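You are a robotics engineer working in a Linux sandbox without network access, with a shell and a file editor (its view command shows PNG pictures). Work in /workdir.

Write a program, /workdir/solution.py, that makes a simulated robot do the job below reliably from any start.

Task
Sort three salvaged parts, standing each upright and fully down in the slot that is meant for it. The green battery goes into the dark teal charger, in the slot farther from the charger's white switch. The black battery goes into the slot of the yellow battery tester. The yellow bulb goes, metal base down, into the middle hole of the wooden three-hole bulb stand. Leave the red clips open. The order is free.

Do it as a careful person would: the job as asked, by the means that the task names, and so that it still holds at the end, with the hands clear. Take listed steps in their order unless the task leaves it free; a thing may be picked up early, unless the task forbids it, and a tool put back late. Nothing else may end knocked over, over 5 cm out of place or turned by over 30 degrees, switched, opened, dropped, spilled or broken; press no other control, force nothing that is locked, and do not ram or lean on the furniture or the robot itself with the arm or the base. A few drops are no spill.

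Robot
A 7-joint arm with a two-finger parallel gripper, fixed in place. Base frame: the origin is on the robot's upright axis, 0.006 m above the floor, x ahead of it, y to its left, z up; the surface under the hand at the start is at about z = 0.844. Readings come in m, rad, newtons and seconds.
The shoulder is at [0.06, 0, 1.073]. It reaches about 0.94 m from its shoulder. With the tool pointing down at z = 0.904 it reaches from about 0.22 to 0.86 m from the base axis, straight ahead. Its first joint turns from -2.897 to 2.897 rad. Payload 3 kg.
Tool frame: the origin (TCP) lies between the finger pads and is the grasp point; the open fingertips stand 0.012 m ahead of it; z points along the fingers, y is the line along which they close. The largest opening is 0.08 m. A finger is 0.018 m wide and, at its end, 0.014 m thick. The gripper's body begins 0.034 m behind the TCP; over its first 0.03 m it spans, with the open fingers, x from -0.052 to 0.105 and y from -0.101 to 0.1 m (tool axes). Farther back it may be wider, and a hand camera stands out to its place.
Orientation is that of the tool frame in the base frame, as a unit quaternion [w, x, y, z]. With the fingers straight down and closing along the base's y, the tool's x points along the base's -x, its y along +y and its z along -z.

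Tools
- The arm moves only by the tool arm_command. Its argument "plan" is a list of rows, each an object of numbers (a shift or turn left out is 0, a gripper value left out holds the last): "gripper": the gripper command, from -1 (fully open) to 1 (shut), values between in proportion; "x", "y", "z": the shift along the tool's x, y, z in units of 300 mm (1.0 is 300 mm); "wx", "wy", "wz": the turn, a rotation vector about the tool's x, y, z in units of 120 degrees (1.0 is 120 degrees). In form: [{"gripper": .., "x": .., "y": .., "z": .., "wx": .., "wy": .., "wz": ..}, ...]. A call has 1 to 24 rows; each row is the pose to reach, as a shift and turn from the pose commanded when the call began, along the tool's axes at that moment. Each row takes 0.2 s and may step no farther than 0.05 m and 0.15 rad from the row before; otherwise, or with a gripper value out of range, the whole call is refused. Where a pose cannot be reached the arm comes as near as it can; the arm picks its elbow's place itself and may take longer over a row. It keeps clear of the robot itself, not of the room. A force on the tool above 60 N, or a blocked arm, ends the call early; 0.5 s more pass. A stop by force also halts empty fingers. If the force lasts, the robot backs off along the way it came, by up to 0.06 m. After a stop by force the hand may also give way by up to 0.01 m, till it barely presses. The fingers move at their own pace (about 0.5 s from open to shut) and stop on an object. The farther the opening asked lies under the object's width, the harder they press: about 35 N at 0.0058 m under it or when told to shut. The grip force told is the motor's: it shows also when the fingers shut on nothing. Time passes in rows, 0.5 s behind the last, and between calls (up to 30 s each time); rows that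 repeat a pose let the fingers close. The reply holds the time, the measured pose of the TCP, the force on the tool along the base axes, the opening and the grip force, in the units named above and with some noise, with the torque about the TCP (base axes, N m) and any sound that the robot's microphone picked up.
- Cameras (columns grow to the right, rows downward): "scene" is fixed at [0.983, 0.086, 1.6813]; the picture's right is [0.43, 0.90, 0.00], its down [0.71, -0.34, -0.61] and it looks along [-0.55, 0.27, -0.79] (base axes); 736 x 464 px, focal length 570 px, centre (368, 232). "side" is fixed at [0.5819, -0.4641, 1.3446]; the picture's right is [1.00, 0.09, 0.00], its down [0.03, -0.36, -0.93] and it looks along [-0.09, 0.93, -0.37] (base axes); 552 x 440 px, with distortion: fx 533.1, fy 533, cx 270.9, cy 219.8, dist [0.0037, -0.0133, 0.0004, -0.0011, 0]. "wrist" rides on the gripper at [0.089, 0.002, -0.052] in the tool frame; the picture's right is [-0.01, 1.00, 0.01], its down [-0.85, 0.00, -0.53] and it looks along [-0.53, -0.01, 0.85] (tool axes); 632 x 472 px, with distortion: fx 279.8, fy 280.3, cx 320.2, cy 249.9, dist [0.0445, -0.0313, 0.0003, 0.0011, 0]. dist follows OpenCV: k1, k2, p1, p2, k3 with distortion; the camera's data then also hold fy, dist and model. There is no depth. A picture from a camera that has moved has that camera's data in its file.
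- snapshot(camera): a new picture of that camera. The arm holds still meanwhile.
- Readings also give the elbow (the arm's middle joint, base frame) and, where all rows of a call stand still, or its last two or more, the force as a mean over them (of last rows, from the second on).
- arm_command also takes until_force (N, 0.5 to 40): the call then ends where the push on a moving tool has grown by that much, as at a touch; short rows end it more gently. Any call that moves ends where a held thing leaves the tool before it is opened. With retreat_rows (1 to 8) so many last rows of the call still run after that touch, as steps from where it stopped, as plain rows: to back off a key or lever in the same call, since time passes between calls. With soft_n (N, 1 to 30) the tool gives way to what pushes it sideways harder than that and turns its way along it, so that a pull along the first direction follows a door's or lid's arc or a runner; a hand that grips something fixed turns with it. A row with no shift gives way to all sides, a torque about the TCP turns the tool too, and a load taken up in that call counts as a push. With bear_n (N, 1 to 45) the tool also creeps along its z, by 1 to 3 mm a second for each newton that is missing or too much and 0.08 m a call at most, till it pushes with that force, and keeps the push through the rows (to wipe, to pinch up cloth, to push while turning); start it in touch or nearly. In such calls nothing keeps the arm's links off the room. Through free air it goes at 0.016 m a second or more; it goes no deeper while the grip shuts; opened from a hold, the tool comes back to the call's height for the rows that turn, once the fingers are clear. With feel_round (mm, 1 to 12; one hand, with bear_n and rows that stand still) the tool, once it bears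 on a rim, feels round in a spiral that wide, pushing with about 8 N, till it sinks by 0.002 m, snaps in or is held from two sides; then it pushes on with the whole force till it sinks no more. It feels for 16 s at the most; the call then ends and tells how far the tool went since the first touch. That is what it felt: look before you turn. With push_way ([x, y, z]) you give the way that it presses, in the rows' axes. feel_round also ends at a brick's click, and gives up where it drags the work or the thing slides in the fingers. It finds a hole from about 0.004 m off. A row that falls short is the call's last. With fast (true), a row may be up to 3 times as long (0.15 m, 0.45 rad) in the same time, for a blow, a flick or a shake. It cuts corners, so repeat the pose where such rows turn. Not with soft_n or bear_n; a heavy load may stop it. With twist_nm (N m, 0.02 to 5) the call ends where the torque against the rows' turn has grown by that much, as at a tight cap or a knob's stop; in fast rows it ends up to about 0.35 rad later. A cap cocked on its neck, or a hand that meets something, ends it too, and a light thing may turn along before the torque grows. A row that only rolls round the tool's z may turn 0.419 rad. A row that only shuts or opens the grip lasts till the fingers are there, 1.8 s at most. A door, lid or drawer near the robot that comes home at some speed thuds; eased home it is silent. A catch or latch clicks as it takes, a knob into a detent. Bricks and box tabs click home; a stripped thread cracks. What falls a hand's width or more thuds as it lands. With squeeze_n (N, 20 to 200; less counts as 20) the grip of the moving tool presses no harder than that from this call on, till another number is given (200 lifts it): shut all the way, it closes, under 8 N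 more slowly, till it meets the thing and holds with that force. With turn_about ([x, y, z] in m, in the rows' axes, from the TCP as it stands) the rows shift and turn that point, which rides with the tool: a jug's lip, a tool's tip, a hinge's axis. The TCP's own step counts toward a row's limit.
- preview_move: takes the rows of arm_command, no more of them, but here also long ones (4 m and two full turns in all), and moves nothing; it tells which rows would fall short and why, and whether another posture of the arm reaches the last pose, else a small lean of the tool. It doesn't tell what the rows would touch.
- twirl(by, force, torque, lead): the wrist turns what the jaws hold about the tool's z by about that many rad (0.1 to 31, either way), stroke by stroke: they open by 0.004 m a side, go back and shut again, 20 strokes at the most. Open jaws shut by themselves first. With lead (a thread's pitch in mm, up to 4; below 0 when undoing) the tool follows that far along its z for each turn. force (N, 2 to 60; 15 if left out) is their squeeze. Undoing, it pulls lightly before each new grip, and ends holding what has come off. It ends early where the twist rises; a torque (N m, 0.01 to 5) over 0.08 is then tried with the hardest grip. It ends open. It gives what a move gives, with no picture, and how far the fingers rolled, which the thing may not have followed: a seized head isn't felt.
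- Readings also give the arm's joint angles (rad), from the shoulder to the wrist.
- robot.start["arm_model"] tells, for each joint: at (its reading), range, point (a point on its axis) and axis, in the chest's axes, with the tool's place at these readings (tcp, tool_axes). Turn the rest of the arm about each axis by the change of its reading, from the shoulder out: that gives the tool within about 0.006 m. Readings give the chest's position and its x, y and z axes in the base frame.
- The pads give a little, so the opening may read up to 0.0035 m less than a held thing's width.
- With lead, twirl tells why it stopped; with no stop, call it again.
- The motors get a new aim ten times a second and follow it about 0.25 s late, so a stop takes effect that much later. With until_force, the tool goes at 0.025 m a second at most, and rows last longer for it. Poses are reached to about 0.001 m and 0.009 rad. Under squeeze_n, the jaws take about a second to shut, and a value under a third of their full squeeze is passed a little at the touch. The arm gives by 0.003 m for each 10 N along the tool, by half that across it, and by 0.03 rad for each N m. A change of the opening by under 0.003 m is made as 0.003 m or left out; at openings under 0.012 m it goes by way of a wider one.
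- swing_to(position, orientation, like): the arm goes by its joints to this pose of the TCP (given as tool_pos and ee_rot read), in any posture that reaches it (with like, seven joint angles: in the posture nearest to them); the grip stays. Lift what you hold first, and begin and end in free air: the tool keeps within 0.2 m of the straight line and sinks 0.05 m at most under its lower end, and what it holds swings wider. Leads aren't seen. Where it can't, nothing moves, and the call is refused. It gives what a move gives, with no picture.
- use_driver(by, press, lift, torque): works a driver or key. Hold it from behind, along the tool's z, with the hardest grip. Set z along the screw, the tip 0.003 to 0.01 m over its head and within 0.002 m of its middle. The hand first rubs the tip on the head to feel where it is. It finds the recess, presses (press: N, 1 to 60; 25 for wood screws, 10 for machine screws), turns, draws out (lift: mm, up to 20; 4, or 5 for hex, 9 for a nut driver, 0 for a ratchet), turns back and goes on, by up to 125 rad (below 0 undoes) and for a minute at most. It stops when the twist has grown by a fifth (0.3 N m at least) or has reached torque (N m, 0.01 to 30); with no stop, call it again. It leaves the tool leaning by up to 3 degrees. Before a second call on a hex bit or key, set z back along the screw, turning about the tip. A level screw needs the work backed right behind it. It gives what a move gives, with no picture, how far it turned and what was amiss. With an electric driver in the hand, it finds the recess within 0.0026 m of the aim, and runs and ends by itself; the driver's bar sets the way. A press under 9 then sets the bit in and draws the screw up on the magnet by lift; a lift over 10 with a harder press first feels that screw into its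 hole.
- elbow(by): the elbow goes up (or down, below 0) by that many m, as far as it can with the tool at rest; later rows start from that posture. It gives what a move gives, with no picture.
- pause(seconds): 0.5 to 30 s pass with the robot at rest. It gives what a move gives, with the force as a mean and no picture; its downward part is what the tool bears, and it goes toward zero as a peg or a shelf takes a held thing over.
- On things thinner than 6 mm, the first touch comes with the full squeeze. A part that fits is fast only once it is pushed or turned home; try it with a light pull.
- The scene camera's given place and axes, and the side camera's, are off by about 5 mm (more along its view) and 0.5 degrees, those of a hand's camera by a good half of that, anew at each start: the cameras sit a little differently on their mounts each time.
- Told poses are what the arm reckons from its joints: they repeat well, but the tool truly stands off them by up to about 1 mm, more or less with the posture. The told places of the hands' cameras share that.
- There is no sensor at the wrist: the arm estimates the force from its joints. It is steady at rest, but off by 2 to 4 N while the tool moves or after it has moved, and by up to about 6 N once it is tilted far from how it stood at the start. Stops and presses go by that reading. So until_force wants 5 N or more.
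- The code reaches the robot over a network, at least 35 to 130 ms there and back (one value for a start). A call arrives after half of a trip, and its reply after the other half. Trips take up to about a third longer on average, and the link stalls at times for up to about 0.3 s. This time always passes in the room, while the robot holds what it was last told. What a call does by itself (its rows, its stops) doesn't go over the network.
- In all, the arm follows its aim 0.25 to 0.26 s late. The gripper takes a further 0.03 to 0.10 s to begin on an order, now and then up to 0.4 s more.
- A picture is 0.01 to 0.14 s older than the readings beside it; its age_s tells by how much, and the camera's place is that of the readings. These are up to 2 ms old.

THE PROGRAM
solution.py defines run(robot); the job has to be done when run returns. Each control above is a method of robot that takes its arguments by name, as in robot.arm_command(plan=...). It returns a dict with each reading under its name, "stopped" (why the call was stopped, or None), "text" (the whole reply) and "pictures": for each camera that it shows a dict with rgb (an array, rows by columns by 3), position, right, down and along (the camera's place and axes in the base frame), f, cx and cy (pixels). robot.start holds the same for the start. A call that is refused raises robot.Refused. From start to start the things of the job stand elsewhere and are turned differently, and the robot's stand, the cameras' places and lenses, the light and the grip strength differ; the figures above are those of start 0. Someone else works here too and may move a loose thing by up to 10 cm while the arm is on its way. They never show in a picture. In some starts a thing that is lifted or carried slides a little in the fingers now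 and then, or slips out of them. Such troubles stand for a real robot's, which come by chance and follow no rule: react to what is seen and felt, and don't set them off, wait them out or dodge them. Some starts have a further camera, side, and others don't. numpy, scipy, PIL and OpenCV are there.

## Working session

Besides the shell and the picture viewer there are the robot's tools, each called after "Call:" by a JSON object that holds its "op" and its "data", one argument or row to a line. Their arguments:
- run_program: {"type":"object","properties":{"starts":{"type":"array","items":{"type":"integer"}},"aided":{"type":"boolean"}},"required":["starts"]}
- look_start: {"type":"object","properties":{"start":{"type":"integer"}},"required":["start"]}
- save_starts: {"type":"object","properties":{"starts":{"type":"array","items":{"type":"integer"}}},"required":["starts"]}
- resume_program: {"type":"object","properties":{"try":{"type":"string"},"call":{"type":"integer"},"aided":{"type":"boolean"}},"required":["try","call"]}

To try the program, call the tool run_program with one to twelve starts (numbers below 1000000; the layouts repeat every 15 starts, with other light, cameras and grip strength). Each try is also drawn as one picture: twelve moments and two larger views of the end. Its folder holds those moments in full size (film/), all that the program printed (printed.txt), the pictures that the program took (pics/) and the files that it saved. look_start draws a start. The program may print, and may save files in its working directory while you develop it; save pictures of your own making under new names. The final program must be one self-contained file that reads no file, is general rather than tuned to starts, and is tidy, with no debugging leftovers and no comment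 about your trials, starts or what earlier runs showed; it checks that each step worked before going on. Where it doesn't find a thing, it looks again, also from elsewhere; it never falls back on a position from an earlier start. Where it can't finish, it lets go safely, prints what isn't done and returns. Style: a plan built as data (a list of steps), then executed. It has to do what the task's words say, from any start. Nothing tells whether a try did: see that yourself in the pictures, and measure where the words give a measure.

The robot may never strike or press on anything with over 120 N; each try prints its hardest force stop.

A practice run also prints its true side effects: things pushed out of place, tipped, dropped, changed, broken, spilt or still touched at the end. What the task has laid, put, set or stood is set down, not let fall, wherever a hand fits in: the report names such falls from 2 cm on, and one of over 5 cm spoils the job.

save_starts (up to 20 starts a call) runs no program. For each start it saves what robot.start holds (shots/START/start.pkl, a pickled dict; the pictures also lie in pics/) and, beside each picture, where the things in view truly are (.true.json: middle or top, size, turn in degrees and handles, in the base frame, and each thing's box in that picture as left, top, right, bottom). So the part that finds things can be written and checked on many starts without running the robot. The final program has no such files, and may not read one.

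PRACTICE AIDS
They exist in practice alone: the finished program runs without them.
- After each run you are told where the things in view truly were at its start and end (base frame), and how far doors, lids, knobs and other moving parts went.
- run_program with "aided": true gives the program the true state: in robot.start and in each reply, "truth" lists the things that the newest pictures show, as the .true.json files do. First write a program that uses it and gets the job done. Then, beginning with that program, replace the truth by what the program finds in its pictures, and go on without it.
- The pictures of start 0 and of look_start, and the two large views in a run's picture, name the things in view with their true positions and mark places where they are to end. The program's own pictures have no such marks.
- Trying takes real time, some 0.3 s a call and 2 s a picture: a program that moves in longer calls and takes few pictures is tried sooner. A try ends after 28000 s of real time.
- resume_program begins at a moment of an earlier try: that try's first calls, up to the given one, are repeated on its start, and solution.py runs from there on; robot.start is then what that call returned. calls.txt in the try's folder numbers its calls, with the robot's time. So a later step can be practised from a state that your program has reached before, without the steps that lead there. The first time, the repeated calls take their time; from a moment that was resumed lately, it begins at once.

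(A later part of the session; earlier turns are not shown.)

View /workdir/dev/m1.png

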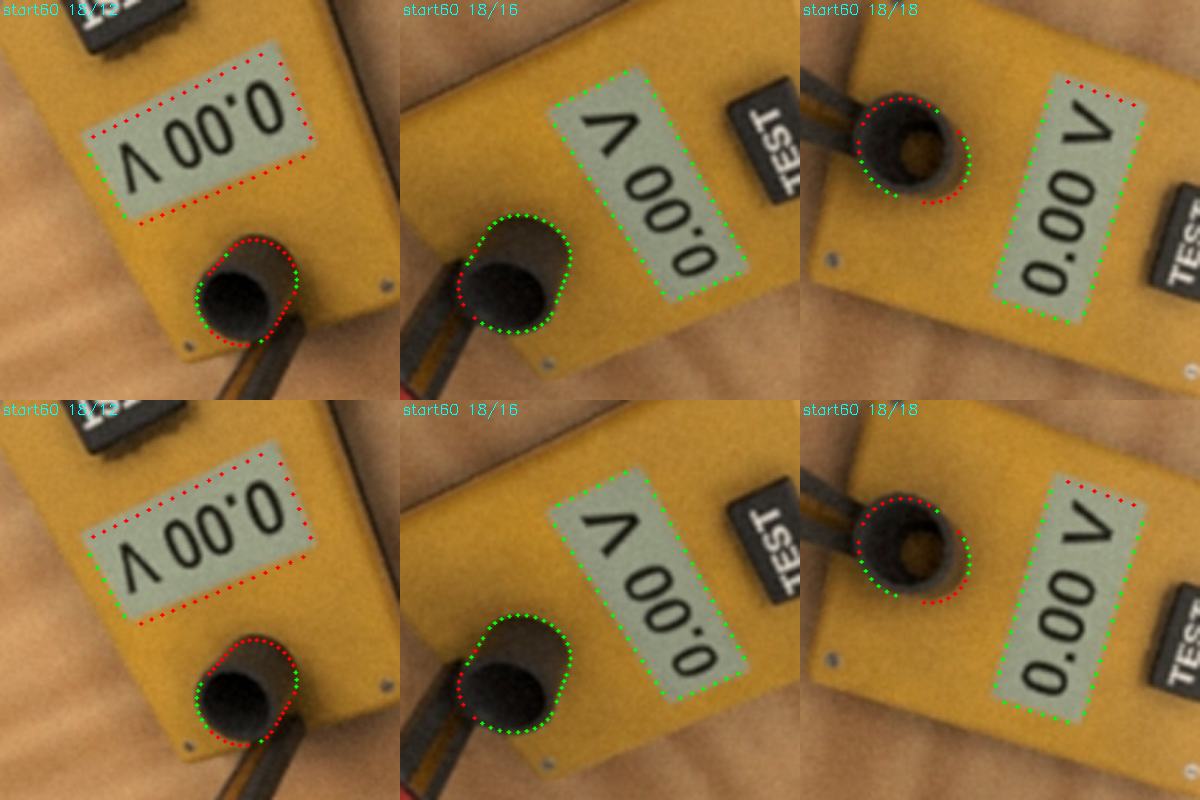

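```bash
cd /workdir/dev; cat build.sh; wc -l parts/*; cat parts/a_head* parts/b_arm* parts/c_view* parts/d_edges*
```

```text
cd /workdir/dev
if [ "$1" = final ]; then cat parts/[a-j]_*.py | grep -v '^ *note(' > ../solution.py; else cat parts/[a-j]_*.py parts/z_log.py $1 > ../solution.py; fi
python3 -c "import sys; sys.path.insert(0,'/workdir'); sys.dont_write_bytecode=True; import solution" && wc -l ../solution.py
  113 parts/a_head.py
  188 parts/b_arm.py
   42 parts/c_view.py
  197 parts/d_edges.py
  103 parts/e_shapes.py
  268 parts/f_find.py
   84 parts/g_bench.py
  145 parts/h_mover.py
  420 parts/i_worker.py
   50 parts/j_plan.py
   69 parts/z_log.py
 1679 total
"""Stands two batteries and a bulb upright in the holders meant for them."""
import itertools
from collections import Counter, namedtuple
from contextlib import suppress
from functools import partial
from operator import attrgetter

import cv2
import numpy as np
from scipy import ndimage
from scipy.optimize import least_squares
from scipy.spatial.transform import Rotation

UP = np.array([0.0, 0.0, 1.0])
Pose = namedtuple("Pose", "p R")
NO_SPHERES = np.zeros((0, 4))


class Trouble(Exception):
    """A step did not work out."""


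class NoWay(Trouble):
    """The arm cannot get there."""


class PartLost(Trouble):
    """The part is no longer where it should be, so its handling has to begin anew."""


# ---------------------------------------------------------------- geometry

def unit(v):
    return v / np.linalg.norm(v, axis=-1, keepdims=True)


def ramp(value, nought, one):
    return np.clip((value - nought) / (one - nought), 0, 1)


def turn(vector):
    """The rotation matrix of a rotation vector."""
    return cv2.Rodrigues(np.asarray(vector, float))[0]


def turn_vector(matrix):
    return Rotation.from_matrix(matrix).as_rotvec()


def heading(angle):
    return np.array([np.cos(angle), np.sin(angle), 0.0])


def bearing(v):
    return np.arctan2(v[1], v[0])


def wrapped(angle):
    return (angle + np.pi) % (2 * np.pi) - np.pi


def apart(a, b):
    return np.linalg.norm(a - b, axis=-1)


def least_turn(a, b):
    """The least turn that takes one direction to another."""
    return Rotation.align_vectors([b], [a])[0].as_matrix()


def upright(pose):
    return pose.R[2, 2] > 0.9


def shifted(pose, by):
    return Pose(pose.p + by, pose.R)


def compose(outer, inner):
    return Pose(outer.p + outer.R @ inner.p, outer.R @ inner.R)


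def invert(pose):
    return Pose(-pose.R.T @ pose.p, pose.R.T)


def hand_axes(yaw, pitch=0.0, roll=0.0):
    """Fingers down with the camera toward yaw; pitch raises the camera, roll a finger."""
    x = heading(yaw)
    return np.column_stack([x, np.cross(-UP, x), -UP]) @ turn([0, pitch, 0]) @ turn([roll, 0, 0])


def fingertip_depth(axes):
    """How far the fingers' lowest corner lies under the grasp point."""
    return np.abs(axes[2]) @ [0.009, 0, 0.012]


def beads(a, b, radius, gap):
    """Spheres (x, y, z, radius) strung from a to b."""
    count = int(np.ceil(np.linalg.norm(np.subtract(b, a)) / gap)) + 1
    return np.column_stack([np.linspace(a, b, count), np.full(count, radius)])


def slab(corner, side_a, side_b, radius, gap):
    """Spheres that cover a rectangle."""
    return np.vstack([beads(s[:3], s[:3] + side_b, radius, gap)
                      for s in beads(corner, np.add(corner, side_a), radius, gap)])


def placed(spheres, pose):
    return np.column_stack([spheres[:, :3] @ pose.R.T + pose.p, spheres[:, 3]])


# ---------------------------------------------------------------- the arm

class Kinematics:
    """Forward and inverse kinematics from the robot's own arm model."""

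    LEAST_ELBOW_BEND = 0.68
    LIMIT_MARGIN = 0.08

    def __init__(self, start):
        model = start["arm_model"]
        chest = Pose(np.array(start["chest position"]), np.array(start["chest axes"]).T)
        self.zero = np.array(model["at"])
        self.points = np.array(model["point"]) @ chest.R.T + chest.p
        self.axes = unit(np.array(model["axis"]) @ chest.R.T)
        self.tool = Pose(chest.R @ model["tcp"] + chest.p, chest.R @ np.array(model["tool_axes"]).T)
        self.shoulder = self.points[0]
        self.low, self.high = (np.array(model["range"]) + [self.LIMIT_MARGIN, -self.LIMIT_MARGIN]).T
        self.low[3] = self.LEAST_ELBOW_BEND
        self.easy_low = np.maximum(self.low + 0.2, [-np.inf, -np.inf, -0.5, -np.inf, -1.0, 0.3, -np.inf])
        self.easy_high = np.minimum(self.high - 0.2, [np.inf, np.inf, 0.5, np.inf, 1.0, np.inf, np.inf])

    def strain(self, joints):
        """How awkward a posture is: near a limit, twisted, or with the wrist almost straight."""
        return np.inf if joints is None else np.abs(joints - np.clip(joints, self.easy_low, self.easy_high)).sum()

    def forward(self, joints):
        """The tool's pose, and a point on and the direction of each joint's axis."""
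        R, p = np.eye(3), np.zeros(3)
        points, axes = [], []
        for point, axis, angle in zip(self.points, self.axes, joints - self.zero):
            points.append(R @ point + p)
            axes.append(R @ axis)
            R = R @ turn(axis * angle)
            p = points[-1] - R @ point
        return Pose(R @ self.tool.p + p, R @ self.tool.R), np.array(points), np.array(axes)

    def posture(self, pose):
        """The easiest joint angles, with the elbow up, that reach the pose, or None."""
        wrist = pose.p - 0.25 * pose.R[:, 2] - self.shoulder
        middle = (self.low[6] + self.high[6]) / 2
        found = []
        for swivel in (0.0, 0.6, -0.6):
            seed = np.array([bearing(wrist) - swivel, 0.3, swivel, 1.9, 0.0, 0.9, 0.0])
            x = self.forward(seed)[0].R.T @ pose.R[:, 0]
            seed[6] = middle + wrapped(bearing(x) - middle)
            joints = self.inverse(pose, seed)
            if joints is not None:
                found.append(joints)
                if self.strain(joints) < 0.1:
                    break
        return min(found, key=self.strain, default=None)

    def inverse(self, pose, seed):
        """Joint angles near the seed that reach the pose, or None."""
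        joints = np.clip(seed, self.low, self.high)
        for _ in range(25):
            at, points, axes = self.forward(joints)
            miss = np.r_[pose.p - at.p, 0.3 * turn_vector(pose.R @ at.R.T)]
            if np.linalg.norm(miss) < 2e-4:
                return joints
            jacobian = np.vstack([np.cross(axes, at.p - points).T, 0.3 * axes.T])
            ease = np.array([1, 1, 0.03, 1, 1, 1, 1.0])
            for _ in range(2):
                step = ease * (jacobian.T @ np.linalg.solve(jacobian * ease @ jacobian.T + 1e-4 * np.eye(6), miss))
                ease[(joints <= self.low) & (step < 0) | (joints >= self.high) & (step > 0)] = 0
            joints = np.clip(joints + step * min(1, 0.4 / np.abs(step).max()), self.low, self.high)
        return None


def hand_boxes(opening):
    """The hand as boxes (least and greatest corner) in the tool frame."""
    half = opening / 2
    boxes = [((-0.021, -0.103, -0.06), (0.021, 0.103, -0.035)),
             ((-0.031, -0.103, -0.112), (0.031, 0.103, -0.06)),
             ((-0.052, -0.02, -0.085), (0.0, 0.02, -0.04)),
             ((0.0, -0.015, -0.105), (0.085, 0.015, -0.065)),
             ((0.074, -0.02, -0.085), (0.116, 0.02, -0.04))]
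    for side in (1, -1):
        for outer, back, front in ((0.014, -0.012, 0.012), (0.026, -0.04, -0.012)):
            near, far = sorted((side * half, side * (half + outer)))
            boxes.append(((-0.009, near, back), (0.009, far, front)))
    return np.array(boxes)


class Room:
    """What the arm has to keep off: spheres, and the table top."""

    def __init__(self, spheres, table):
        self.spheres, self.table = spheres, table

    def hand_gap(self, pose, opening):
        boxes = hand_boxes(opening)
        middle, half = boxes.mean(axis=1), (boxes[:, 1] - boxes[:, 0]) / 2
        above = pose.p[2] + (middle @ pose.R[2] - half @ np.abs(pose.R[2])).min() - self.table
        near = self.spheres[apart(self.spheres[:, :3], pose.p) < 0.25]
        local = (near[:, :3] - pose.p) @ pose.R
        outside = np.maximum(np.abs(local[:, None] - middle) - half, 0)
        return (np.linalg.norm(outside, axis=2).min(axis=1) - near[:, 3]).min(initial=above)

    def spheres_gap(self, spheres):
        between = apart(spheres[:, None, :3], self.spheres[:, :3])
        above = (spheres[:, 2] - spheres[:, 3]).min(initial=np.inf) - self.table
        return (between - spheres[:, 3:] - self.spheres[:, 3]).min(initial=above)

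    def links_gap(self, kinematics, joints):
        tool, points, axes = kinematics.forward(joints)
        wrist, back = points[5], -tool.R[:, 2]
        return self.spheres_gap(np.vstack([
            beads(tool.p + 0.15 * back, tool.p + 0.26 * back, 0.052, 0.03),
            beads(wrist - 0.05 * axes[5], wrist + 0.05 * axes[5], 0.06, 0.05),
            beads(wrist, points[3], 0.065, 0.08),
            placed(np.array([[0.04, -0.04, -0.135, 0.035], [0.0, -0.06, -0.135, 0.035]]), tool)]))


class Arm:
    """Moves the robot and keeps its latest readings."""

    OPEN = 0.08

    def __init__(self, robot):
        self.robot = robot
        self.kinematics = Kinematics(robot.start)
        self.reply = robot.start
        self.aim = self.pose

    @property
    def pose(self):
        w, x, y, z = self.reply["ee_rot"]
        return Pose(np.array(self.reply["tool_pos"]), Rotation.from_quat([x, y, z, w]).as_matrix())

    @property
    def joints(self):
        return np.array(self.reply["joint angles"])

    @property
    def opening(self):
        return self.reply["gripper_width"]

    @property
    def force(self):
        return np.array(self.reply["wrist_force"])

    def call(self, control, aim, **arguments):
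        """Runs one control; tells why it was stopped, if it was."""
        try:
            self.reply = getattr(self.robot, control)(**arguments)
        except self.robot.Refused as refusal:
            raise NoWay(f"the robot refused a move ({refusal})") from refusal
        self.aim = self.pose if self.reply["stopped"] else aim
        return self.reply["stopped"]

    def line(self, goal, step=0.03, **options):
        """Goes straight to the goal, by the given length per row."""
        shift = self.aim.R.T @ (goal.p - self.aim.p)
        twist = turn_vector(self.aim.R.T @ goal.R)
        count = int(np.clip(np.ceil(max(np.linalg.norm(shift) / step, np.linalg.norm(twist) / 0.12)), 1, 24))
        whole = np.r_[shift / 0.3, twist / np.radians(120)]
        rows = [dict(zip(("x", "y", "z", "wx", "wy", "wz"), (whole * k / count).tolist()))
                for k in range(1, count + 1)]
        return self.call("arm_command", goal, plan=rows, **options)

    def feel(self, goal, force):
        """Shifts slowly to the goal; tells whether that much force stopped it on the way."""
        start = self.aim
        stopped = self.line(goal, step=0.004, until_force=force)
        if stopped:
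            way = unit(goal.p - start.p)
            self.aim = Pose(start.p + way * (way @ (self.pose.p - start.p)), goal.R)
        return bool(stopped)

    def press_down(self, height, force):
        """Presses down, a little harder each time, till the tool is that low or pushes that hard."""
        start, at_rest = self.aim, self.force[2]
        for _ in range(14):
            if self.pose.p[2] < height or abs(self.force[2] - at_rest) > force or self.line(shifted(self.aim, -0.004 * UP)):
                break
            note("press", (self.pose.p - start.p) * 1e3, self.force)
        self.line(shifted(start, (self.pose.p[2] - start.p[2]) * UP), step=0.015)

    def swing(self, goal, joints):
        x, y, z, w = Rotation.from_matrix(goal.R).as_quat().tolist()
        return self.call("swing_to", goal, position=goal.p.tolist(), orientation=[w, x, y, z], like=joints.tolist())

    def fingers(self, opening, **options):
        command = float(np.clip(1 - 2 * opening / self.OPEN, -1, 1))
        return self.call("arm_command", self.aim, plan=[{"gripper": command}] * 2, **options)


# ---------------------------------------------------------------- cameras

class View:
    """One picture with its camera; a wrist picture also knows the hand's state and its load."""

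    def __init__(self, picture, tool=None, opening=None, load=NO_SPHERES):
        self.rgb = np.ascontiguousarray(picture["rgb"], dtype=np.uint8)
        self.smooth = cv2.GaussianBlur(self.rgb.astype(np.float32), (0, 0), 0.6)
        self.grain = np.percentile(np.linalg.norm(np.gradient(self.smooth[::4], axis=1), axis=2), 30)
        self.size = np.array(self.rgb.shape[1::-1])
        self.focal = np.array([picture["f"], picture.get("fy", picture["f"])])
        self.centre = np.array([picture["cx"], picture["cy"]]) - 0.5
        self.dist = np.array(picture.get("dist", np.zeros(5)), float)
        axes = np.column_stack([picture["right"], picture["down"], picture["along"]])
        self.told = self.camera = Pose(np.array(picture["position"], float), axes)
        self.tool, self.opening, self.load = tool, opening, load

    def correct(self, mount):
        """Applies a shift and a turn, both in the camera's axes, to its told place."""
        self.camera = Pose(self.told.p + self.told.R @ mount[:3], self.told.R @ turn(mount[3:]))

    def project(self, points):
        """Pixels of points in the base frame; far off the picture where they cannot be seen."""
        local = (points - self.camera.p) @ self.camera.R
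        depth = np.maximum(local[..., 2], 1e-6)
        x, y = local[..., 0] / depth, local[..., 1] / depth
        k1, k2, p1, p2, k3 = self.dist
        r2 = np.minimum(x * x + y * y, 9.0)
        radial = 1 + r2 * (k1 + r2 * (k2 + r2 * k3))
        bent = np.stack([x * radial + 2 * p1 * x * y + p2 * (r2 + 2 * x * x),
                         y * radial + 2 * p2 * x * y + p1 * (r2 + 2 * y * y)], axis=-1)
        sane = (r2 < 4.0) & (1 + r2 * (3 * k1 + r2 * (5 * k2 + r2 * 7 * k3)) > 0.6)
        return np.where(sane[..., None], bent * self.focal + self.centre, -1e3)

    def colours(self, pixels):
        """The picture's colours at a table of pixels."""
        return cv2.remap(self.smooth, pixels.astype(np.float32), None, cv2.INTER_CUBIC, borderMode=cv2.BORDER_REPLICATE)

    def shows(self, pixels, border=3):
        return np.all((pixels >= border) & (pixels <= self.size - 1 - border), axis=-1)


# ---------------------------------------------------------------- fitting shapes to edges
# An edge sample is a row: point (3), direction along the edge (3), direction outward (3),
# and the change of colour to expect on the way out (3; zero where it is unknown).

ANY = np.zeros(3)
LIGHTER = unit(np.ones(3))
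DARKER = -LIGHTER


def samples(points, along, outward, change):
    return np.hstack(np.broadcast_arrays(points, along, outward, change))


def straight_edge(a, b, outward, change, count):
    return samples(np.linspace(a, b, count + 2)[1:-1], unit(np.subtract(b, a)), np.array(outward, float), change)


def rectangle_edges(left, right, front, back, height, change, gap=0.004):
    corners = np.array([(left, front, height), (right, front, height), (right, back, height), (left, back, height)])
    return np.vstack([straight_edge(a, b, unit(np.cross(b - a, UP)), change, round(np.linalg.norm(b - a) / gap) - 1)
                      for a, b in zip(corners, np.roll(corners, -1, axis=0))])


def ring_edges(centre, radius, change, count=32):
    angles = np.arange(count) * 2 * np.pi / count
    outward = np.column_stack([np.cos(angles), np.sin(angles), np.zeros(count)])
    return samples(centre + radius * outward, np.cross(UP, outward), outward, change)


def facing(edges, eye, slope=0.0):
    """Tells which samples of a ring lie where a wall of that slope faces the eye."""
    return np.sum((eye - edges[:, :3]) * (edges[:, 6:9] - slope * UP), axis=1) > 0


def outline_edges(heights, radii, slopes, eye, change=ANY):
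    """The outline, as the eye sees it, of a body turned about the z axis."""
    heights, radii, slopes = np.broadcast_arrays(heights, radii, slopes)
    cosine = (radii + slopes * (eye[2] - heights)) / max(np.hypot(*eye[:2]), 1e-6)
    seen = np.abs(cosine) < 1
    half = np.arccos(cosine[seen])
    angles = bearing(eye) + np.r_[half, -half]
    heights, radii, slopes = (np.tile(v[seen], 2)[:, None] for v in (heights, radii, slopes))
    radial = np.column_stack([np.cos(angles), np.sin(angles), np.zeros(len(angles))])
    points, outward = radii * radial + heights * UP, unit(radial - slopes * UP)
    return samples(points, unit(np.cross(outward, eye - points)), outward, change)


def lathe_edges(profile, eye, gap=0.003):
    """The outline of a body whose profile (height, radius) is made of straight pieces."""
    edges, slope_below = [], 1e6
    for low, high in zip(profile, profile[1:]):
        slope = (high[1] - low[1]) / (high[0] - low[0])
        flank = np.linspace(low, high, round(apart(low, high) / gap) + 1)[1:-1]
        ring = ring_edges(low[0] * UP, low[1], ANY, round(2 * np.pi * low[1] / gap))
        edges += [outline_edges(*flank.T, slope, eye), ring[facing(ring, eye, slope) != facing(ring, eye, slope_below)]]
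        slope_below = slope
    edges = np.vstack(edges)
    on_ray = edges[:, :3] + np.linspace(-0.07, 0.07, 16)[:, None, None] * unit(eye - edges[:, :3])
    inside = np.hypot(on_ray[..., 0], on_ray[..., 1]) < np.interp(on_ray[..., 2], *profile.T, left=0, right=0) - 0.0002
    return edges[~inside.any(axis=0)]


def behind_spheres(eye, points, spheres):
    rays = points - eye
    reach = np.clip((spheres[:, :3] - eye) @ rays.T / np.sum(rays ** 2, axis=1), 0, 1)
    miss = np.linalg.norm(eye + reach[..., None] * rays - spheres[:, None, :3], axis=2)
    return np.any(miss < spheres[:, 3:], axis=0)


def behind_hand(eye, points, tool, opening):
    """Tells which points the hand's body or fingers hide from the eye."""
    origin, rays = (eye - tool.p) @ tool.R, (points - eye) @ tool.R + 1e-12
    hidden = np.zeros(points.shape[:-1], bool)
    for box in np.delete(hand_boxes(opening), [3, 4], axis=0):
        a, b = (box[0] - 0.001 - origin) / rays, (box[1] + 0.001 - origin) / rays
        enter, leave = np.minimum(a, b).max(axis=-1), np.maximum(a, b).min(axis=-1)
        hidden |= (enter < leave) & (enter > 0) & (enter < 1)
    return hidden


class Fit:
    """A shape whose pose is fitted to the edges in some views.

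    slack holds how far the pose may be off, in three shifts and three turns along the shape's
    own axes. The pose of a shape that rides with the hand is in the tool frame."""

    def __init__(self, edges, pose, slack, views, screens=NO_SPHERES, rides=False, weight=1.0):
        self.edges, self.guess, self.views, self.screens = edges, pose, views, screens
        self.slack, self.rides, self.weight = np.array(slack, float), rides, weight
        self.free = self.slack > 0
        self.pose, self.amounts, self.sights = pose, np.zeros(self.free.sum()), []

    def move(self, amounts):
        self.amounts, change = amounts, np.zeros(6)
        change[self.free] = amounts * self.slack[self.free]
        self.pose = Pose(self.guess.p + self.guess.R @ change[:3], self.guess.R @ turn(change[3:]))

    def pose_in(self, view):
        return compose(view.tool, self.pose) if self.rides else self.pose

    def expected(self, view):
        """The visible samples, their pixels and their outward directions in the picture."""
        pose, eye = self.pose_in(view), view.camera.p
        edges = self.edges((eye - pose.p) @ pose.R, view)
        points = edges[:, :3] @ pose.R.T + pose.p
        seen = view.shows(view.project(points)) & ~behind_spheres(eye, points, self.screens)
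        if not self.rides:
            seen &= ~behind_spheres(eye, points, view.load)
        if view.tool and self.free.any():
            seen &= ~behind_hand(eye, points, view.tool, view.opening)
        edges, points = edges[seen], points[seen]
        pixels = view.project(points)
        along, outward = (view.project(points + 1e-4 * edges[:, k:k + 3] @ pose.R.T) - pixels for k in (3, 6))
        normals = unit(along[:, ::-1] * [1, -1] + 1e-12)
        return edges, pixels, normals * np.where(np.sum(normals * outward, axis=1) < 0, -1, 1)[:, None]

    def search(self, reach):
        """Finds, in each view, the edge that belongs to each sample, within reach pixels."""
        self.sights = []
        offsets = np.arange(-reach - 3, reach + 3.01, 0.5)
        for view in self.views:
            edges, pixels, normals = self.expected(view)
            if len(edges) < 8:
                continue
            colours = view.colours(pixels[:, None] + offsets[:, None] * normals[:, None])
            slope = 2 * ndimage.gaussian_filter1d(colours, 1.2, axis=1, order=1)
            change = edges[:, None, 9:]
            strength = np.where(change.any(axis=2), np.sum(slope * change, axis=2), np.linalg.norm(slope, axis=2))
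            strength = np.maximum(strength, 0)
            rows = np.arange(len(edges))
            # The whole shape is slid to its best place first, so that samples agree on their edges.
            slides = np.array(list(itertools.product(np.arange(-reach, reach + 1), repeat=2)))
            slides = slides[np.linalg.norm(slides, axis=1) <= reach] @ normals.T
            scores = np.sqrt(strength)[rows, np.rint(2 * (slides - offsets[0])).astype(int)].sum(axis=1)
            away = offsets[1:-1] - slides[np.argmax(scores)][:, None]
            before, here, after = strength[:, :-2], strength[:, 1:-1], strength[:, 2:]
            merit = here * np.exp(-away ** 2 / 6) * ((here > before) & (here >= after) & (np.abs(away) < 3))
            best = np.argmax(merit, axis=1)
            before, here, after = before[rows, best], here[rows, best], after[rows, best]
            found = offsets[best + 1] + np.clip(0.25 * (after - before) / (2 * here - before - after + 1e-9), -0.5, 0.5)
            trust = ramp(here - 2.2 * view.grain, 0.3, 5.3) * (merit[rows, best] > 0)
            self.sights.append((view, edges[:, :3], normals, np.sum(pixels * normals, axis=1) + found, trust))

    def misses(self):
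        """For each view, how many pixels each sample lies off its edge, and the edge's trust."""
        for view, points, normals, found, trust in self.sights:
            pose = self.pose_in(view)
            yield np.sum(view.project(points @ pose.R.T + pose.p) * normals, axis=1) - found, trust

    def support(self):
        """The share of the samples that lie on an edge, in the view where it is least."""
        if len(self.sights) < len(self.views):
            return 0.0
        return min(np.mean((np.abs(miss) < 1.0) & (trust > 0.1)) for miss, trust in self.misses())


def adjust(fits, reaches=(5, 2, 0, 0), mount=None):
    """Fits shapes to their views; with a mount, the wrist camera's place is fitted along."""
    movers = fits + ([mount] if mount else [])
    ends = np.cumsum([len(mover.amounts) for mover in movers])

    def residuals(amounts):
        for mover, part in zip(movers, np.split(amounts, ends)):
            mover.move(part)
        return np.concatenate([amounts] + [
            fit.weight * np.sign(miss) * np.sqrt(trust * np.log1p((miss / spread) ** 2))
            for fit in fits for miss, trust in fit.misses()])

    amounts = np.concatenate([mover.amounts for mover in movers])
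    for reach in reaches:
        spread = 0.6 + 0.4 * reach
        for fit in fits:
            fit.search(reach)
        amounts = amounts + least_squares(lambda step: residuals(amounts + step), np.zeros(len(amounts)),
                                          xtol=1e-4, ftol=1e-4, max_nfev=15).x
        residuals(amounts)


class Mount:
    """How the wrist camera truly sits, against its told place."""

    SLACK = np.array([0.003, 0.003, 0.005, 0.005, 0.005, 0.005])

    def __init__(self):
        self.amounts, self.views = np.zeros(6), []

    def add(self, view):
        self.views.append(view)
        view.correct(self.amounts * self.SLACK)
        return view

    def move(self, amounts):
        self.amounts = amounts
        for view in self.views:
            view.correct(amounts * self.SLACK)
```

```bash
cd /workdir/dev; cat parts/i_worker*
```

```text
# ---------------------------------------------------------------- the steps of the job

Grip = namedtuple("Grip", "pitch roll yaw")
Choice = namedtuple("Choice", "merit pose how")
by_merit = attrgetter("merit")
LIFT = 0.033


class Worker:
    """The steps of which the plan is made; each checks its outcome and raises Trouble if it is bad."""

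    def __init__(self, robot):
        self.bench = Bench()
        self.mover = Mover(robot, self.bench)
        self.arm, self.kinematics = self.mover.arm, self.mover.kinematics
        scene = View(robot.start["pictures"]["scene"])
        eye, sight = scene.camera.p, scene.camera.R[:, 2]
        self.ahead = self.mover.outward(eye + sight * (self.bench.table - eye[2]) / sight[2])
        places = [place.p for name in THINGS for place in self.candidates(name, [scene])[:1]]
        if places:
            self.ahead = self.mover.outward(np.median(places, axis=0))
        self.finger_fits = []
        self.grip = self.pick = self.held = self.in_hand = self.taken_from = None
        self.stood_at, self.rim_touches = {}, Counter()

    # ------------------------------------------------------------ finding

    def look_around(self, spread):
        angles = self.ahead + np.linspace(spread, -spread, 4)
        return list(map(self.mover.overview, angles, (0, -0.3, 0, -0.3))) + [self.mover.snap_scene()]

    def candidates(self, name, views):
        return self.bench.candidates(name, views, self.kinematics.shoulder + 0.55 * heading(self.ahead), 0.55)

    def guesses(self, name):
        """Where to look for a thing: where it was last seen, then where ever wider searches show it."""
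        if name in self.bench.poses:
            yield self.bench.poses[name]
        self.bench.may_lie |= {name} & PARTS.keys()
        for spread in (0.35, 0.7):
            yield from self.candidates(name, self.look_around(spread))

    def find(self, name, looks):
        """Looks at a thing from two sides or more and measures its place."""
        for guess in self.guesses(name):
            for turned in (0.0, 0.4):
                try:
                    views = [self.mover.look(name, guess, side + turned, *rest) for side, *rest in looks]
                except NoWay:
                    continue
                fit = self.bench.locate(name, views, guess)
                if fit:
                    return fit
                places = self.bench.candidates(name, views[-1:], guess.p, Bench.NEAR)
                if not places:
                    break
                guess = places[0]
        raise Trouble(f"the {name} was not found")

    def survey(self):
        """Finds everything roughly, and from its fingers how the wrist camera sits."""
        views = self.look_around(0.35)
        self.finger_fits = [Fit(partial(finger_edges, side), Pose(np.zeros(3), np.eye(3)), np.zeros(6), views[:-1], rides=True)
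                            for side in (1, -1)]
        adjust(self.finger_fits, (35, 10, 3, 0), self.bench.mount)
        note("mount", self.bench.mount.amounts * Mount.SLACK * 1e3, np.array([f.support() for f in self.finger_fits]))
        for name in THINGS:
            for place in self.candidates(name, views)[:1]:
                self.bench.poses[name] = place
        if "charger" in self.bench.poses:
            self.bench.wall = placed(WALL_BODY, self.bench.poses["charger"])

    def calibrate(self):
        """Measures the wrist camera's place and the table's height, with the tester as a gauge."""
        gauge = self.find("tester", [(-0.9, 0.5, np.pi), (1.2, 0.5, -np.pi / 2), (0.0, 0.1, -0.3)])
        for fit in self.finger_fits:
            fit.views = fit.views + gauge.views
        adjust(self.finger_fits + [gauge], (6, 2, 0, 0), self.bench.mount)
        note("mount", self.bench.mount.amounts * Mount.SLACK * 1e3, np.array([f.support() for f in self.finger_fits + [gauge]]), FIT=("tester", gauge))
        self.bench.poses["tester"] = gauge.pose
        self.bench.table = gauge.pose.p[2] - TESTER_HEIGHT

    def find_wall(self):
        self.find_holder(None, "charger")
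        self.bench.wall = placed(WALL_BODY, self.bench.poses["charger"])

    def find_holder(self, part, holder):
        self.find(holder, [(0.9, 0.4), (-0.9, 0.4)])

    def find_part(self, part, holder):
        """Finds the part, and from the same pictures the other parts that stand near it."""
        fit = self.find(part, [(0.7, 0.6), (-0.7, 0.6)])
        for other in PARTS.keys() & self.bench.poses.keys() - {part}:
            if apart(self.bench.poses[other].p, fit.pose.p) < 0.15:
                self.bench.locate(other, fit.views, self.bench.poses[other])

    def still_there(self, name, view, tolerance):
        known = self.bench.poses[name]
        fit = self.bench.measure(name, [view], known, reaches=(5, 2, 0))
        return fit is not None and apart(fit.pose.p[:2], known.p[:2]) < tolerance

    # ------------------------------------------------------------ choosing the grip

    def seat(self, part, holder):
        """The part's pose when it is fully down."""
        return Pose(self.bench.poses[holder].p - PARTS[part].foot * UP, np.eye(3))

    def back_of(self, holder):
        """The direction of the holder's far side."""
        pose = self.bench.poses[holder]
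        flipped = holder == "bulb stand" and pose.R[:, 1] @ heading(self.mover.outward(pose.p)) < 0
        return bearing(pose.R[:, 1]) + np.pi * flipped

    def merit(self, room, pose, opening):
        """How freely the hand can come to a pose, lift from it and back out of it; 0 where it cannot."""
        poses = [pose, shifted(pose, LIFT * UP), shifted(pose, -0.03 * pose.R[:, 2]), shifted(pose, -0.07 * pose.R[:, 2])]
        gap = min(room.hand_gap(each, opening) for each in poses)
        joints = self.kinematics.posture(pose) if gap > 0.001 else None
        if joints is None:
            return 0.0
        postures = [self.kinematics.inverse(each, joints) for each in poses]
        if any(posture is None or np.abs(posture - joints).max() > 0.7 for posture in postures):
            return 0.0
        links = min(room.links_gap(self.kinematics, posture) for posture in postures)
        strain = max(map(self.kinematics.strain, postures))
        return np.sqrt(ramp(gap, 0.001, 0.015) * ramp(links, 0.005, 0.025)) * np.exp(-1.5 * strain)

    def best_yaw(self, room, part, origin, hand):
        """Turns the hand's pose, given from a standing part's origin, round the part to where it does best."""
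        best = Choice(0.0, None, None)
        for turned in sorted(np.radians(np.arange(-180, 180, 7.5)), key=abs):
            share = 1 - 0.1 * abs(turned)
            if share < best.merit:
                break
            pose = compose(Pose(origin, turn(UP * turned)), hand)
            best = max(best, Choice(share * self.merit(room, pose, PARTS[part].opening), pose, turned), key=by_merit)
        return best

    def choose_grip(self, part, holder):
        """Chooses a lean of the hand that leaves room both where the part is and where it goes."""
        room, origin = self.bench.room(without=part), self.bench.poses[part].p
        back, best = self.back_of(holder), 0.0

        def hand(*angles):
            return Pose(PARTS[part].waist * UP - hand_axes(*angles) @ PARTS[part].in_hand, hand_axes(*angles))

        for pitch, roll, square in np.radians(PARTS[part].grips):
            put = self.best_yaw(room, part, self.seat(part, holder).p, hand(back + square, pitch, roll))
            if put.merit > best:
                pick = self.best_yaw(room, part, origin, hand(self.mover.outward(origin) + square - 0.2, pitch, roll))
                if put.merit * pick.merit > best:
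                    best, self.grip, self.pick = put.merit * pick.merit, Grip(pitch, roll, square + put.how), pick.pose
        if not best:
            raise Trouble(f"there is no room for the hand round the {part} or the {holder}")
        note("grip", np.degrees(self.grip), round(best, 2), "pick yaw %.0f" % np.degrees(wrapped(bearing(self.pick.R[:, 0]) - self.mover.outward(origin))))

    def put_axes(self, holder):
        return hand_axes(self.back_of(holder) + self.grip.yaw, self.grip.pitch, self.grip.roll)

    # ------------------------------------------------------------ taking up

    def hold(self, part, in_hand):
        self.held, self.in_hand = part, in_hand
        self.mover.load = placed(THINGS[part].body, in_hand) if part else NO_SPHERES

    def approach(self, part, opening):
        """Brings the open fingers round the part, and sees on the way that it is still there."""
        self.arm.fingers(opening)
        above = shifted(self.pick, -0.07 * self.pick.R[:, 2])
        self.mover.travel(above, self.kinematics.inverse(above, self.kinematics.posture(self.pick)))
        if not self.still_there(part, self.mover.snap(), 0.005):
            raise PartLost("it has been moved")
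        self.mover.line(self.pick, step=0.01, until_force=10)
        if upright(self.bench.poses[part]) and not self.still_there(part, self.mover.snap(), 0.003):
            raise PartLost("it has been moved")
        if self.pick.p[2] < self.bench.table + 0.027 and self.arm.feel(shifted(self.pick, -0.01 * UP), 6):
            self.arm.line(shifted(self.arm.aim, 0.0005 * UP))

    def close(self, part):
        self.arm.fingers(0, squeeze_n=PARTS[part].squeeze)
        origin, axes = compose(invert(self.arm.pose), self.bench.poses[part])
        by_ends = abs(axes[1, 2]) > 0.9
        if abs(self.arm.opening - (PARTS[part].top - PARTS[part].foot if by_ends else PARTS[part].width)) > 0.004:
            raise PartLost("the fingers did not close on it")
        if not by_ends:
            axis = unit(axes[:, 2] * [1, PARTS[part] is BULB, 1])
            x = unit(np.cross([0, 1, 0], axis))
            origin, axes = origin * [1, 0, 1], np.column_stack([x, np.cross(axis, x), axis])
        self.taken_from = self.bench.poses.pop(part)
        self.hold(part, Pose(origin, axes))

    def grasp(self, part, holder):
        self.stood_at[part] = self.bench.poses[part].p
        self.approach(part, PARTS[part].opening)
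        self.close(part)

    def lift(self, part, holder=None):
        """Lifts the part clear, and sees that it has stayed between the fingers."""
        taken = self.in_hand
        self.mover.line(shifted(self.pick, LIFT * UP), step=0.008)
        self.measure_in_hand(self.mover.snap())
        if apart(self.in_hand.p, taken.p) > 0.007:
            raise PartLost("it slid in the fingers")
        self.mover.line(shifted(self.arm.aim, -0.05 * self.pick.R[:, 2]), step=0.015)

    def measure_in_hand(self, view):
        """Sees how far the part has slid or turned between the fingers."""
        best, pose = Bench.ENOUGH_SUPPORT, self.in_hand
        for slid, *turned in PARTS[self.held].slips:
            guess = compose(self.in_hand, Pose(-slid * UP, turn([*turned, 0])))
            fit = Fit(THINGS[self.held].edges, guess, PARTS[self.held].play, [view], rides=True, weight=0.5)
            adjust([fit], (10, 4, 1, 0))
            if fit.support() > best + 0.02:
                best, pose = fit.support(), fit.pose
                note("in hand", (fit.pose.p * 1e3).round(1), np.degrees(turn_vector(self.in_hand.R.T @ fit.pose.R)[:2]).round(1), "support %.2f" % fit.support(), FIT=(self.held, fit))
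            if best > 0.88:
                break
        self.hold(self.held, pose)

    # ------------------------------------------------------------ setting down

    def hand_for(self, target, axes):
        """The hand's pose, near the given axes, at which the held part has the target's origin and axis."""
        axes = least_turn(axes @ self.in_hand.R[:, 2], target.R[:, 2]) @ axes
        return Pose(target.p - axes @ self.in_hand.p, axes)

    def carry(self, part, holder):
        """Brings the part to where the camera sees both it and the slot, and checks both."""
        for _ in range(3):
            put = self.hand_for(self.seat(part, holder), self.put_axes(holder))
            poses = [shifted(put, turn(UP * bearing(put.R[:, 0])) @ shift) for shift in PARTS[part].stand_offs]
            self.mover.travel(min(poses, key=lambda pose: round(self.kinematics.strain(self.kinematics.posture(pose)), 1)))
            view = self.mover.snap()
            self.measure_in_hand(view)
            if self.still_there(holder, view, 0.002):
                return
            self.find_holder(part, holder)
        raise Trouble(f"the {holder} does not stay where it was")

    def lower(self, put, lowest, probes):
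        """Lowers the part by touch, also a little to each side if need be; tells whether it got down."""
        for aside in [np.zeros(3)] + [0.002 * heading(2 * np.pi * k / probes) for k in range(probes)]:
            if aside.any():
                self.mover.line(shifted(put, (self.arm.aim.p[2] - put.p[2]) * UP + aside))
            touched = self.arm.feel(shifted(put, aside + max(lowest - put.p[2], -0.012) * UP), 7)
            note("short %.1f" % ((self.arm.pose.p[2] - put.p[2]) * 1e3), touched, self.arm.force, SNAP=(self.held, dict(SORTING)[self.held]))
            if not touched or self.arm.pose.p[2] - put.p[2] < 0.009 or self.arm.opening < PARTS[self.held].width / 2:
                return True
            self.mover.line(shifted(self.arm.aim, 0.006 * UP))
        return False

    def insert(self, part, holder):
        """Lowers the part into its slot, till it stands or the fingertips are at the collar."""
        put = self.hand_for(self.seat(part, holder), self.put_axes(holder))
        above = shifted(put, (COLLAR_HEIGHT + 0.015) * UP)
        lowest = self.bench.poses[holder].p[2] + COLLAR_HEIGHT + fingertip_depth(put.R) + 0.0005
        self.mover.line(above, step=0.015)
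        if not self.lower(put, lowest, probes=6 * (self.rim_touches[part] % 2)):
            self.rim_touches[part] += 1
            self.mover.line(shifted(self.arm.aim, 0.015 * UP))
            self.back_out(0.04)
            raise Trouble("it met the rim of the slot")

    def back_out(self, distance=0.07):
        self.arm.line(shifted(self.arm.aim, -distance * self.arm.aim.R[:, 2]), step=0.015)

    def release(self, part, holder=None):
        origin, axes = compose(self.arm.pose, self.in_hand)
        self.bench.poses[part] = Pose(origin, np.eye(3) if upright(Pose(origin, axes)) else axes)
        self.hold(None, None)
        self.arm.fingers(self.arm.opening + 0.014)
        self.back_out()

    def set_down(self, target, axes):
        """Sets the held part down somewhere else than in its slot."""
        put = self.hand_for(target, axes)
        if apart(self.arm.pose.p, put.p) > 0.045:
            self.mover.travel(shifted(put, LIFT * UP - 0.05 * put.R[:, 2]))
            self.measure_in_hand(self.mover.snap())
            put = self.hand_for(target, axes)
        self.mover.line(shifted(put, min(self.arm.aim.p[2] - put.p[2], LIFT) * UP), step=0.015)
        if PARTS[self.held] is BATTERY:
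            self.arm.feel(shifted(put, -0.012 * UP), 6)
        elif not self.lower(put, self.bench.table, probes=6):
            raise Trouble("it could not be set down")
        self.release(self.held)

    def clear_hand(self, part=None, holder=None):
        """Puts a part that is still held back where it came from, and takes the hand out from among the things."""
        part = self.held
        if part and self.arm.opening > PARTS[part].width / 2:
            self.set_down(self.taken_from, self.pick.R)
        elif part:
            self.bench.poses[part] = Pose(np.r_[self.arm.pose.p[:2], self.taken_from.p[2]], self.taken_from.R)
            self.bench.may_lie.add(part)
            self.hold(None, None)
            self.back_out(0.04)
            self.arm.fingers(PARTS[part].opening)
        elif self.bench.room().hand_gap(self.arm.pose, self.arm.opening) < 0.015:
            self.arm.fingers(self.arm.opening + 0.008)
            self.back_out()

    def give_up(self):
        """Empties the hand; a part that cannot be put back is lowered till it rests on something."""
        for _ in range(2):
            with suppress(Trouble):
                self.clear_hand()
        if self.held:
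            with suppress(Trouble):
                self.arm.feel(shifted(self.arm.aim, (self.bench.table - self.arm.aim.p[2]) * UP), 6)
                self.release(self.held)

    def withdraw(self):
        self.mover.overview(self.ahead, 0)

    # ------------------------------------------------------------ a part that has fallen over

    def low_pose(self, part, lying, grip):
        """The hand's pose, with its fingertips just over the floor, for a grip round a lying part."""
        axis = lying.R[:, 2]
        axes = hand_axes(bearing(axis) + grip.yaw + grip.skew, grip.pitch)
        raised = max(fingertip_depth(axes) - PARTS[part].width / 2, 0) + 0.003
        return Pose(lying.p + grip.along * axis + grip.aside * np.cross(UP, axis) - raised / np.cos(grip.pitch) * axes[:, 2], axes)

    def best_low_grip(self, room, part, lying, grips):
        room = Room(room.spheres, room.table - 0.01)
        poses = [self.low_pose(part, lying, grip) for grip in grips]
        return max((Choice(self.merit(room, pose, grip.opening) * np.cos(grip.skew) ** 3 * np.cos(grip.pitch), pose, grip)
                    for pose, grip in zip(poses, grips)), key=by_merit)

    def lay_in_the_open(self, room, part, places):
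        """Takes a lying part by whatever grip has room, and lays it where it can be turned upright."""
        lying = self.bench.poses[part]
        merit, pick, grip = self.best_low_grip(room, part, lying, PARTS[part].fetching)
        if not merit:
            raise Trouble("it lies where the fingers cannot get round it")
        best = Choice(0.0, None, None)
        for place, turned in itertools.product(places[:4], np.radians(np.arange(0, 360, 15))):
            target = Pose(place + PARTS[part].width / 2 * UP, turn(UP * turned) @ lying.R)
            merit, put, _ = self.best_low_grip(room, part, target, [grip._replace(skew=0)])
            if merit > best.merit:
                merit *= self.best_low_grip(room, part, target, PARTS[part].turning).merit
                best = max(best, Choice(merit, put, target), key=by_merit)
        if not best.merit:
            raise Trouble("there is no room to lay it down")
        note("lay open", grip, round(best.merit, 2), best.how.p)
        self.pick = pick
        self.approach(part, grip.opening)
        self.close(part)
        self.mover.line(shifted(pick, LIFT * UP), step=0.008)
        self.mover.line(shifted(self.arm.aim, -0.05 * pick.R[:, 2]), step=0.015)
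        self.set_down(best.how, best.pose.R)

    def turn_up(self, room, part, places):
        """Takes a lying part from above and stands it, from the side, on the bare table or the bulb in its lamp."""
        lying = self.bench.poses[part]
        if PARTS[part] is BULB:
            origins = [self.stood_at[part]] if part in self.stood_at else []
        else:
            origins = [place - BATTERY_FOOT * UP for place in places]
        tip_up = turn(UP * (self.mover.outward(lying.p) - bearing(lying.R[:, 2]))) @ least_turn(lying.R[:, 2], UP)
        hand = compose(Pose(-tip_up @ lying.p, tip_up), self.pick)
        puts = [self.best_yaw(room, part, origin, hand)._replace(how=origin) for origin in origins]
        if not any(map(by_merit, puts)):
            raise Trouble("there is no room to stand it up")
        _, put, origin = max(puts, key=by_merit)
        note("turn up", origin, [round(put.merit, 2) for put in puts], self.kinematics.posture(put))
        self.approach(part, PARTS[part].turning[0].opening)
        self.close(part)
        self.lift(part)
        self.set_down(Pose(origin, np.eye(3)), put.R)

    def stand_up(self, part, holder):
        """Sees to it that the part stands upright, so that it can be taken from above."""
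        for _ in range(3):
            lying = self.bench.poses[part]
            if upright(lying):
                return
            tray = self.find("tray", [(0.9, 0.3), (-0.9, 0.3)])
            room = self.bench.room(without=part, more=placed(TRAY_RIM, tray.pose))
            places = self.bench.bare_places(self.look_around(0.35), tray.pose.p - 0.16 * heading(self.ahead))
            merit, self.pick, _ = self.best_low_grip(room, part, lying, PARTS[part].turning)
            (self.turn_up if merit > 0.3 else self.lay_in_the_open)(room, part, places)
            self.find_part(part, holder)
        raise Trouble("it does not stay upright")

    # ------------------------------------------------------------ checking

    def height_over_seat(self, part, holder):
        seat = self.seat(part, holder)
        for sides in ((1.2, -1.2), (0.6, -0.6)):
            views = [self.mover.look(part, seat, side, 0.6) for side in sides]
            fits = [self.bench.measure(part, views, shifted(seat, height * UP), (8, 3, 0, 0)) for height in (0, 0.005, 0.012)]
            fit = max(filter(None, fits), key=Fit.support, default=None)
            if fit and apart(fit.pose.p[:2], seat.p[:2]) < 0.01:
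                self.bench.poses[part] = fit.pose
                return fit.pose.p[2] - seat.p[2]
            self.find_holder(part, holder)
            seat = self.seat(part, holder)
        raise PartLost("it is not in its slot")

    def inspect(self, part, holder):
        """Sees that the part stands in its slot; where it stands proud, the shut fingertips press it home."""
        height = self.height_over_seat(part, holder)
        note("height %.1f" % (height * 1e3))
        if height < 0.0015:
            return
        axes = self.put_axes(holder)
        top = Pose(self.bench.poses[part].p + PARTS[part].top * UP - axes @ [-0.004, 0, 0.011], axes)
        self.arm.fingers(0)
        self.mover.travel(shifted(top, 0.01 * UP - 0.06 * axes[:, 2]))
        self.mover.line(shifted(top, 0.01 * UP), step=0.015)
        if self.arm.feel(shifted(top, -0.015 * UP), 7):
            self.arm.press_down(self.arm.pose.p[2] - height - 0.003, PARTS[part].push)
        self.back_out()
        self.arm.fingers(PARTS[part].opening)
        if self.height_over_seat(part, holder) > 0.0025:
            raise Trouble("it does not go fully down")
```

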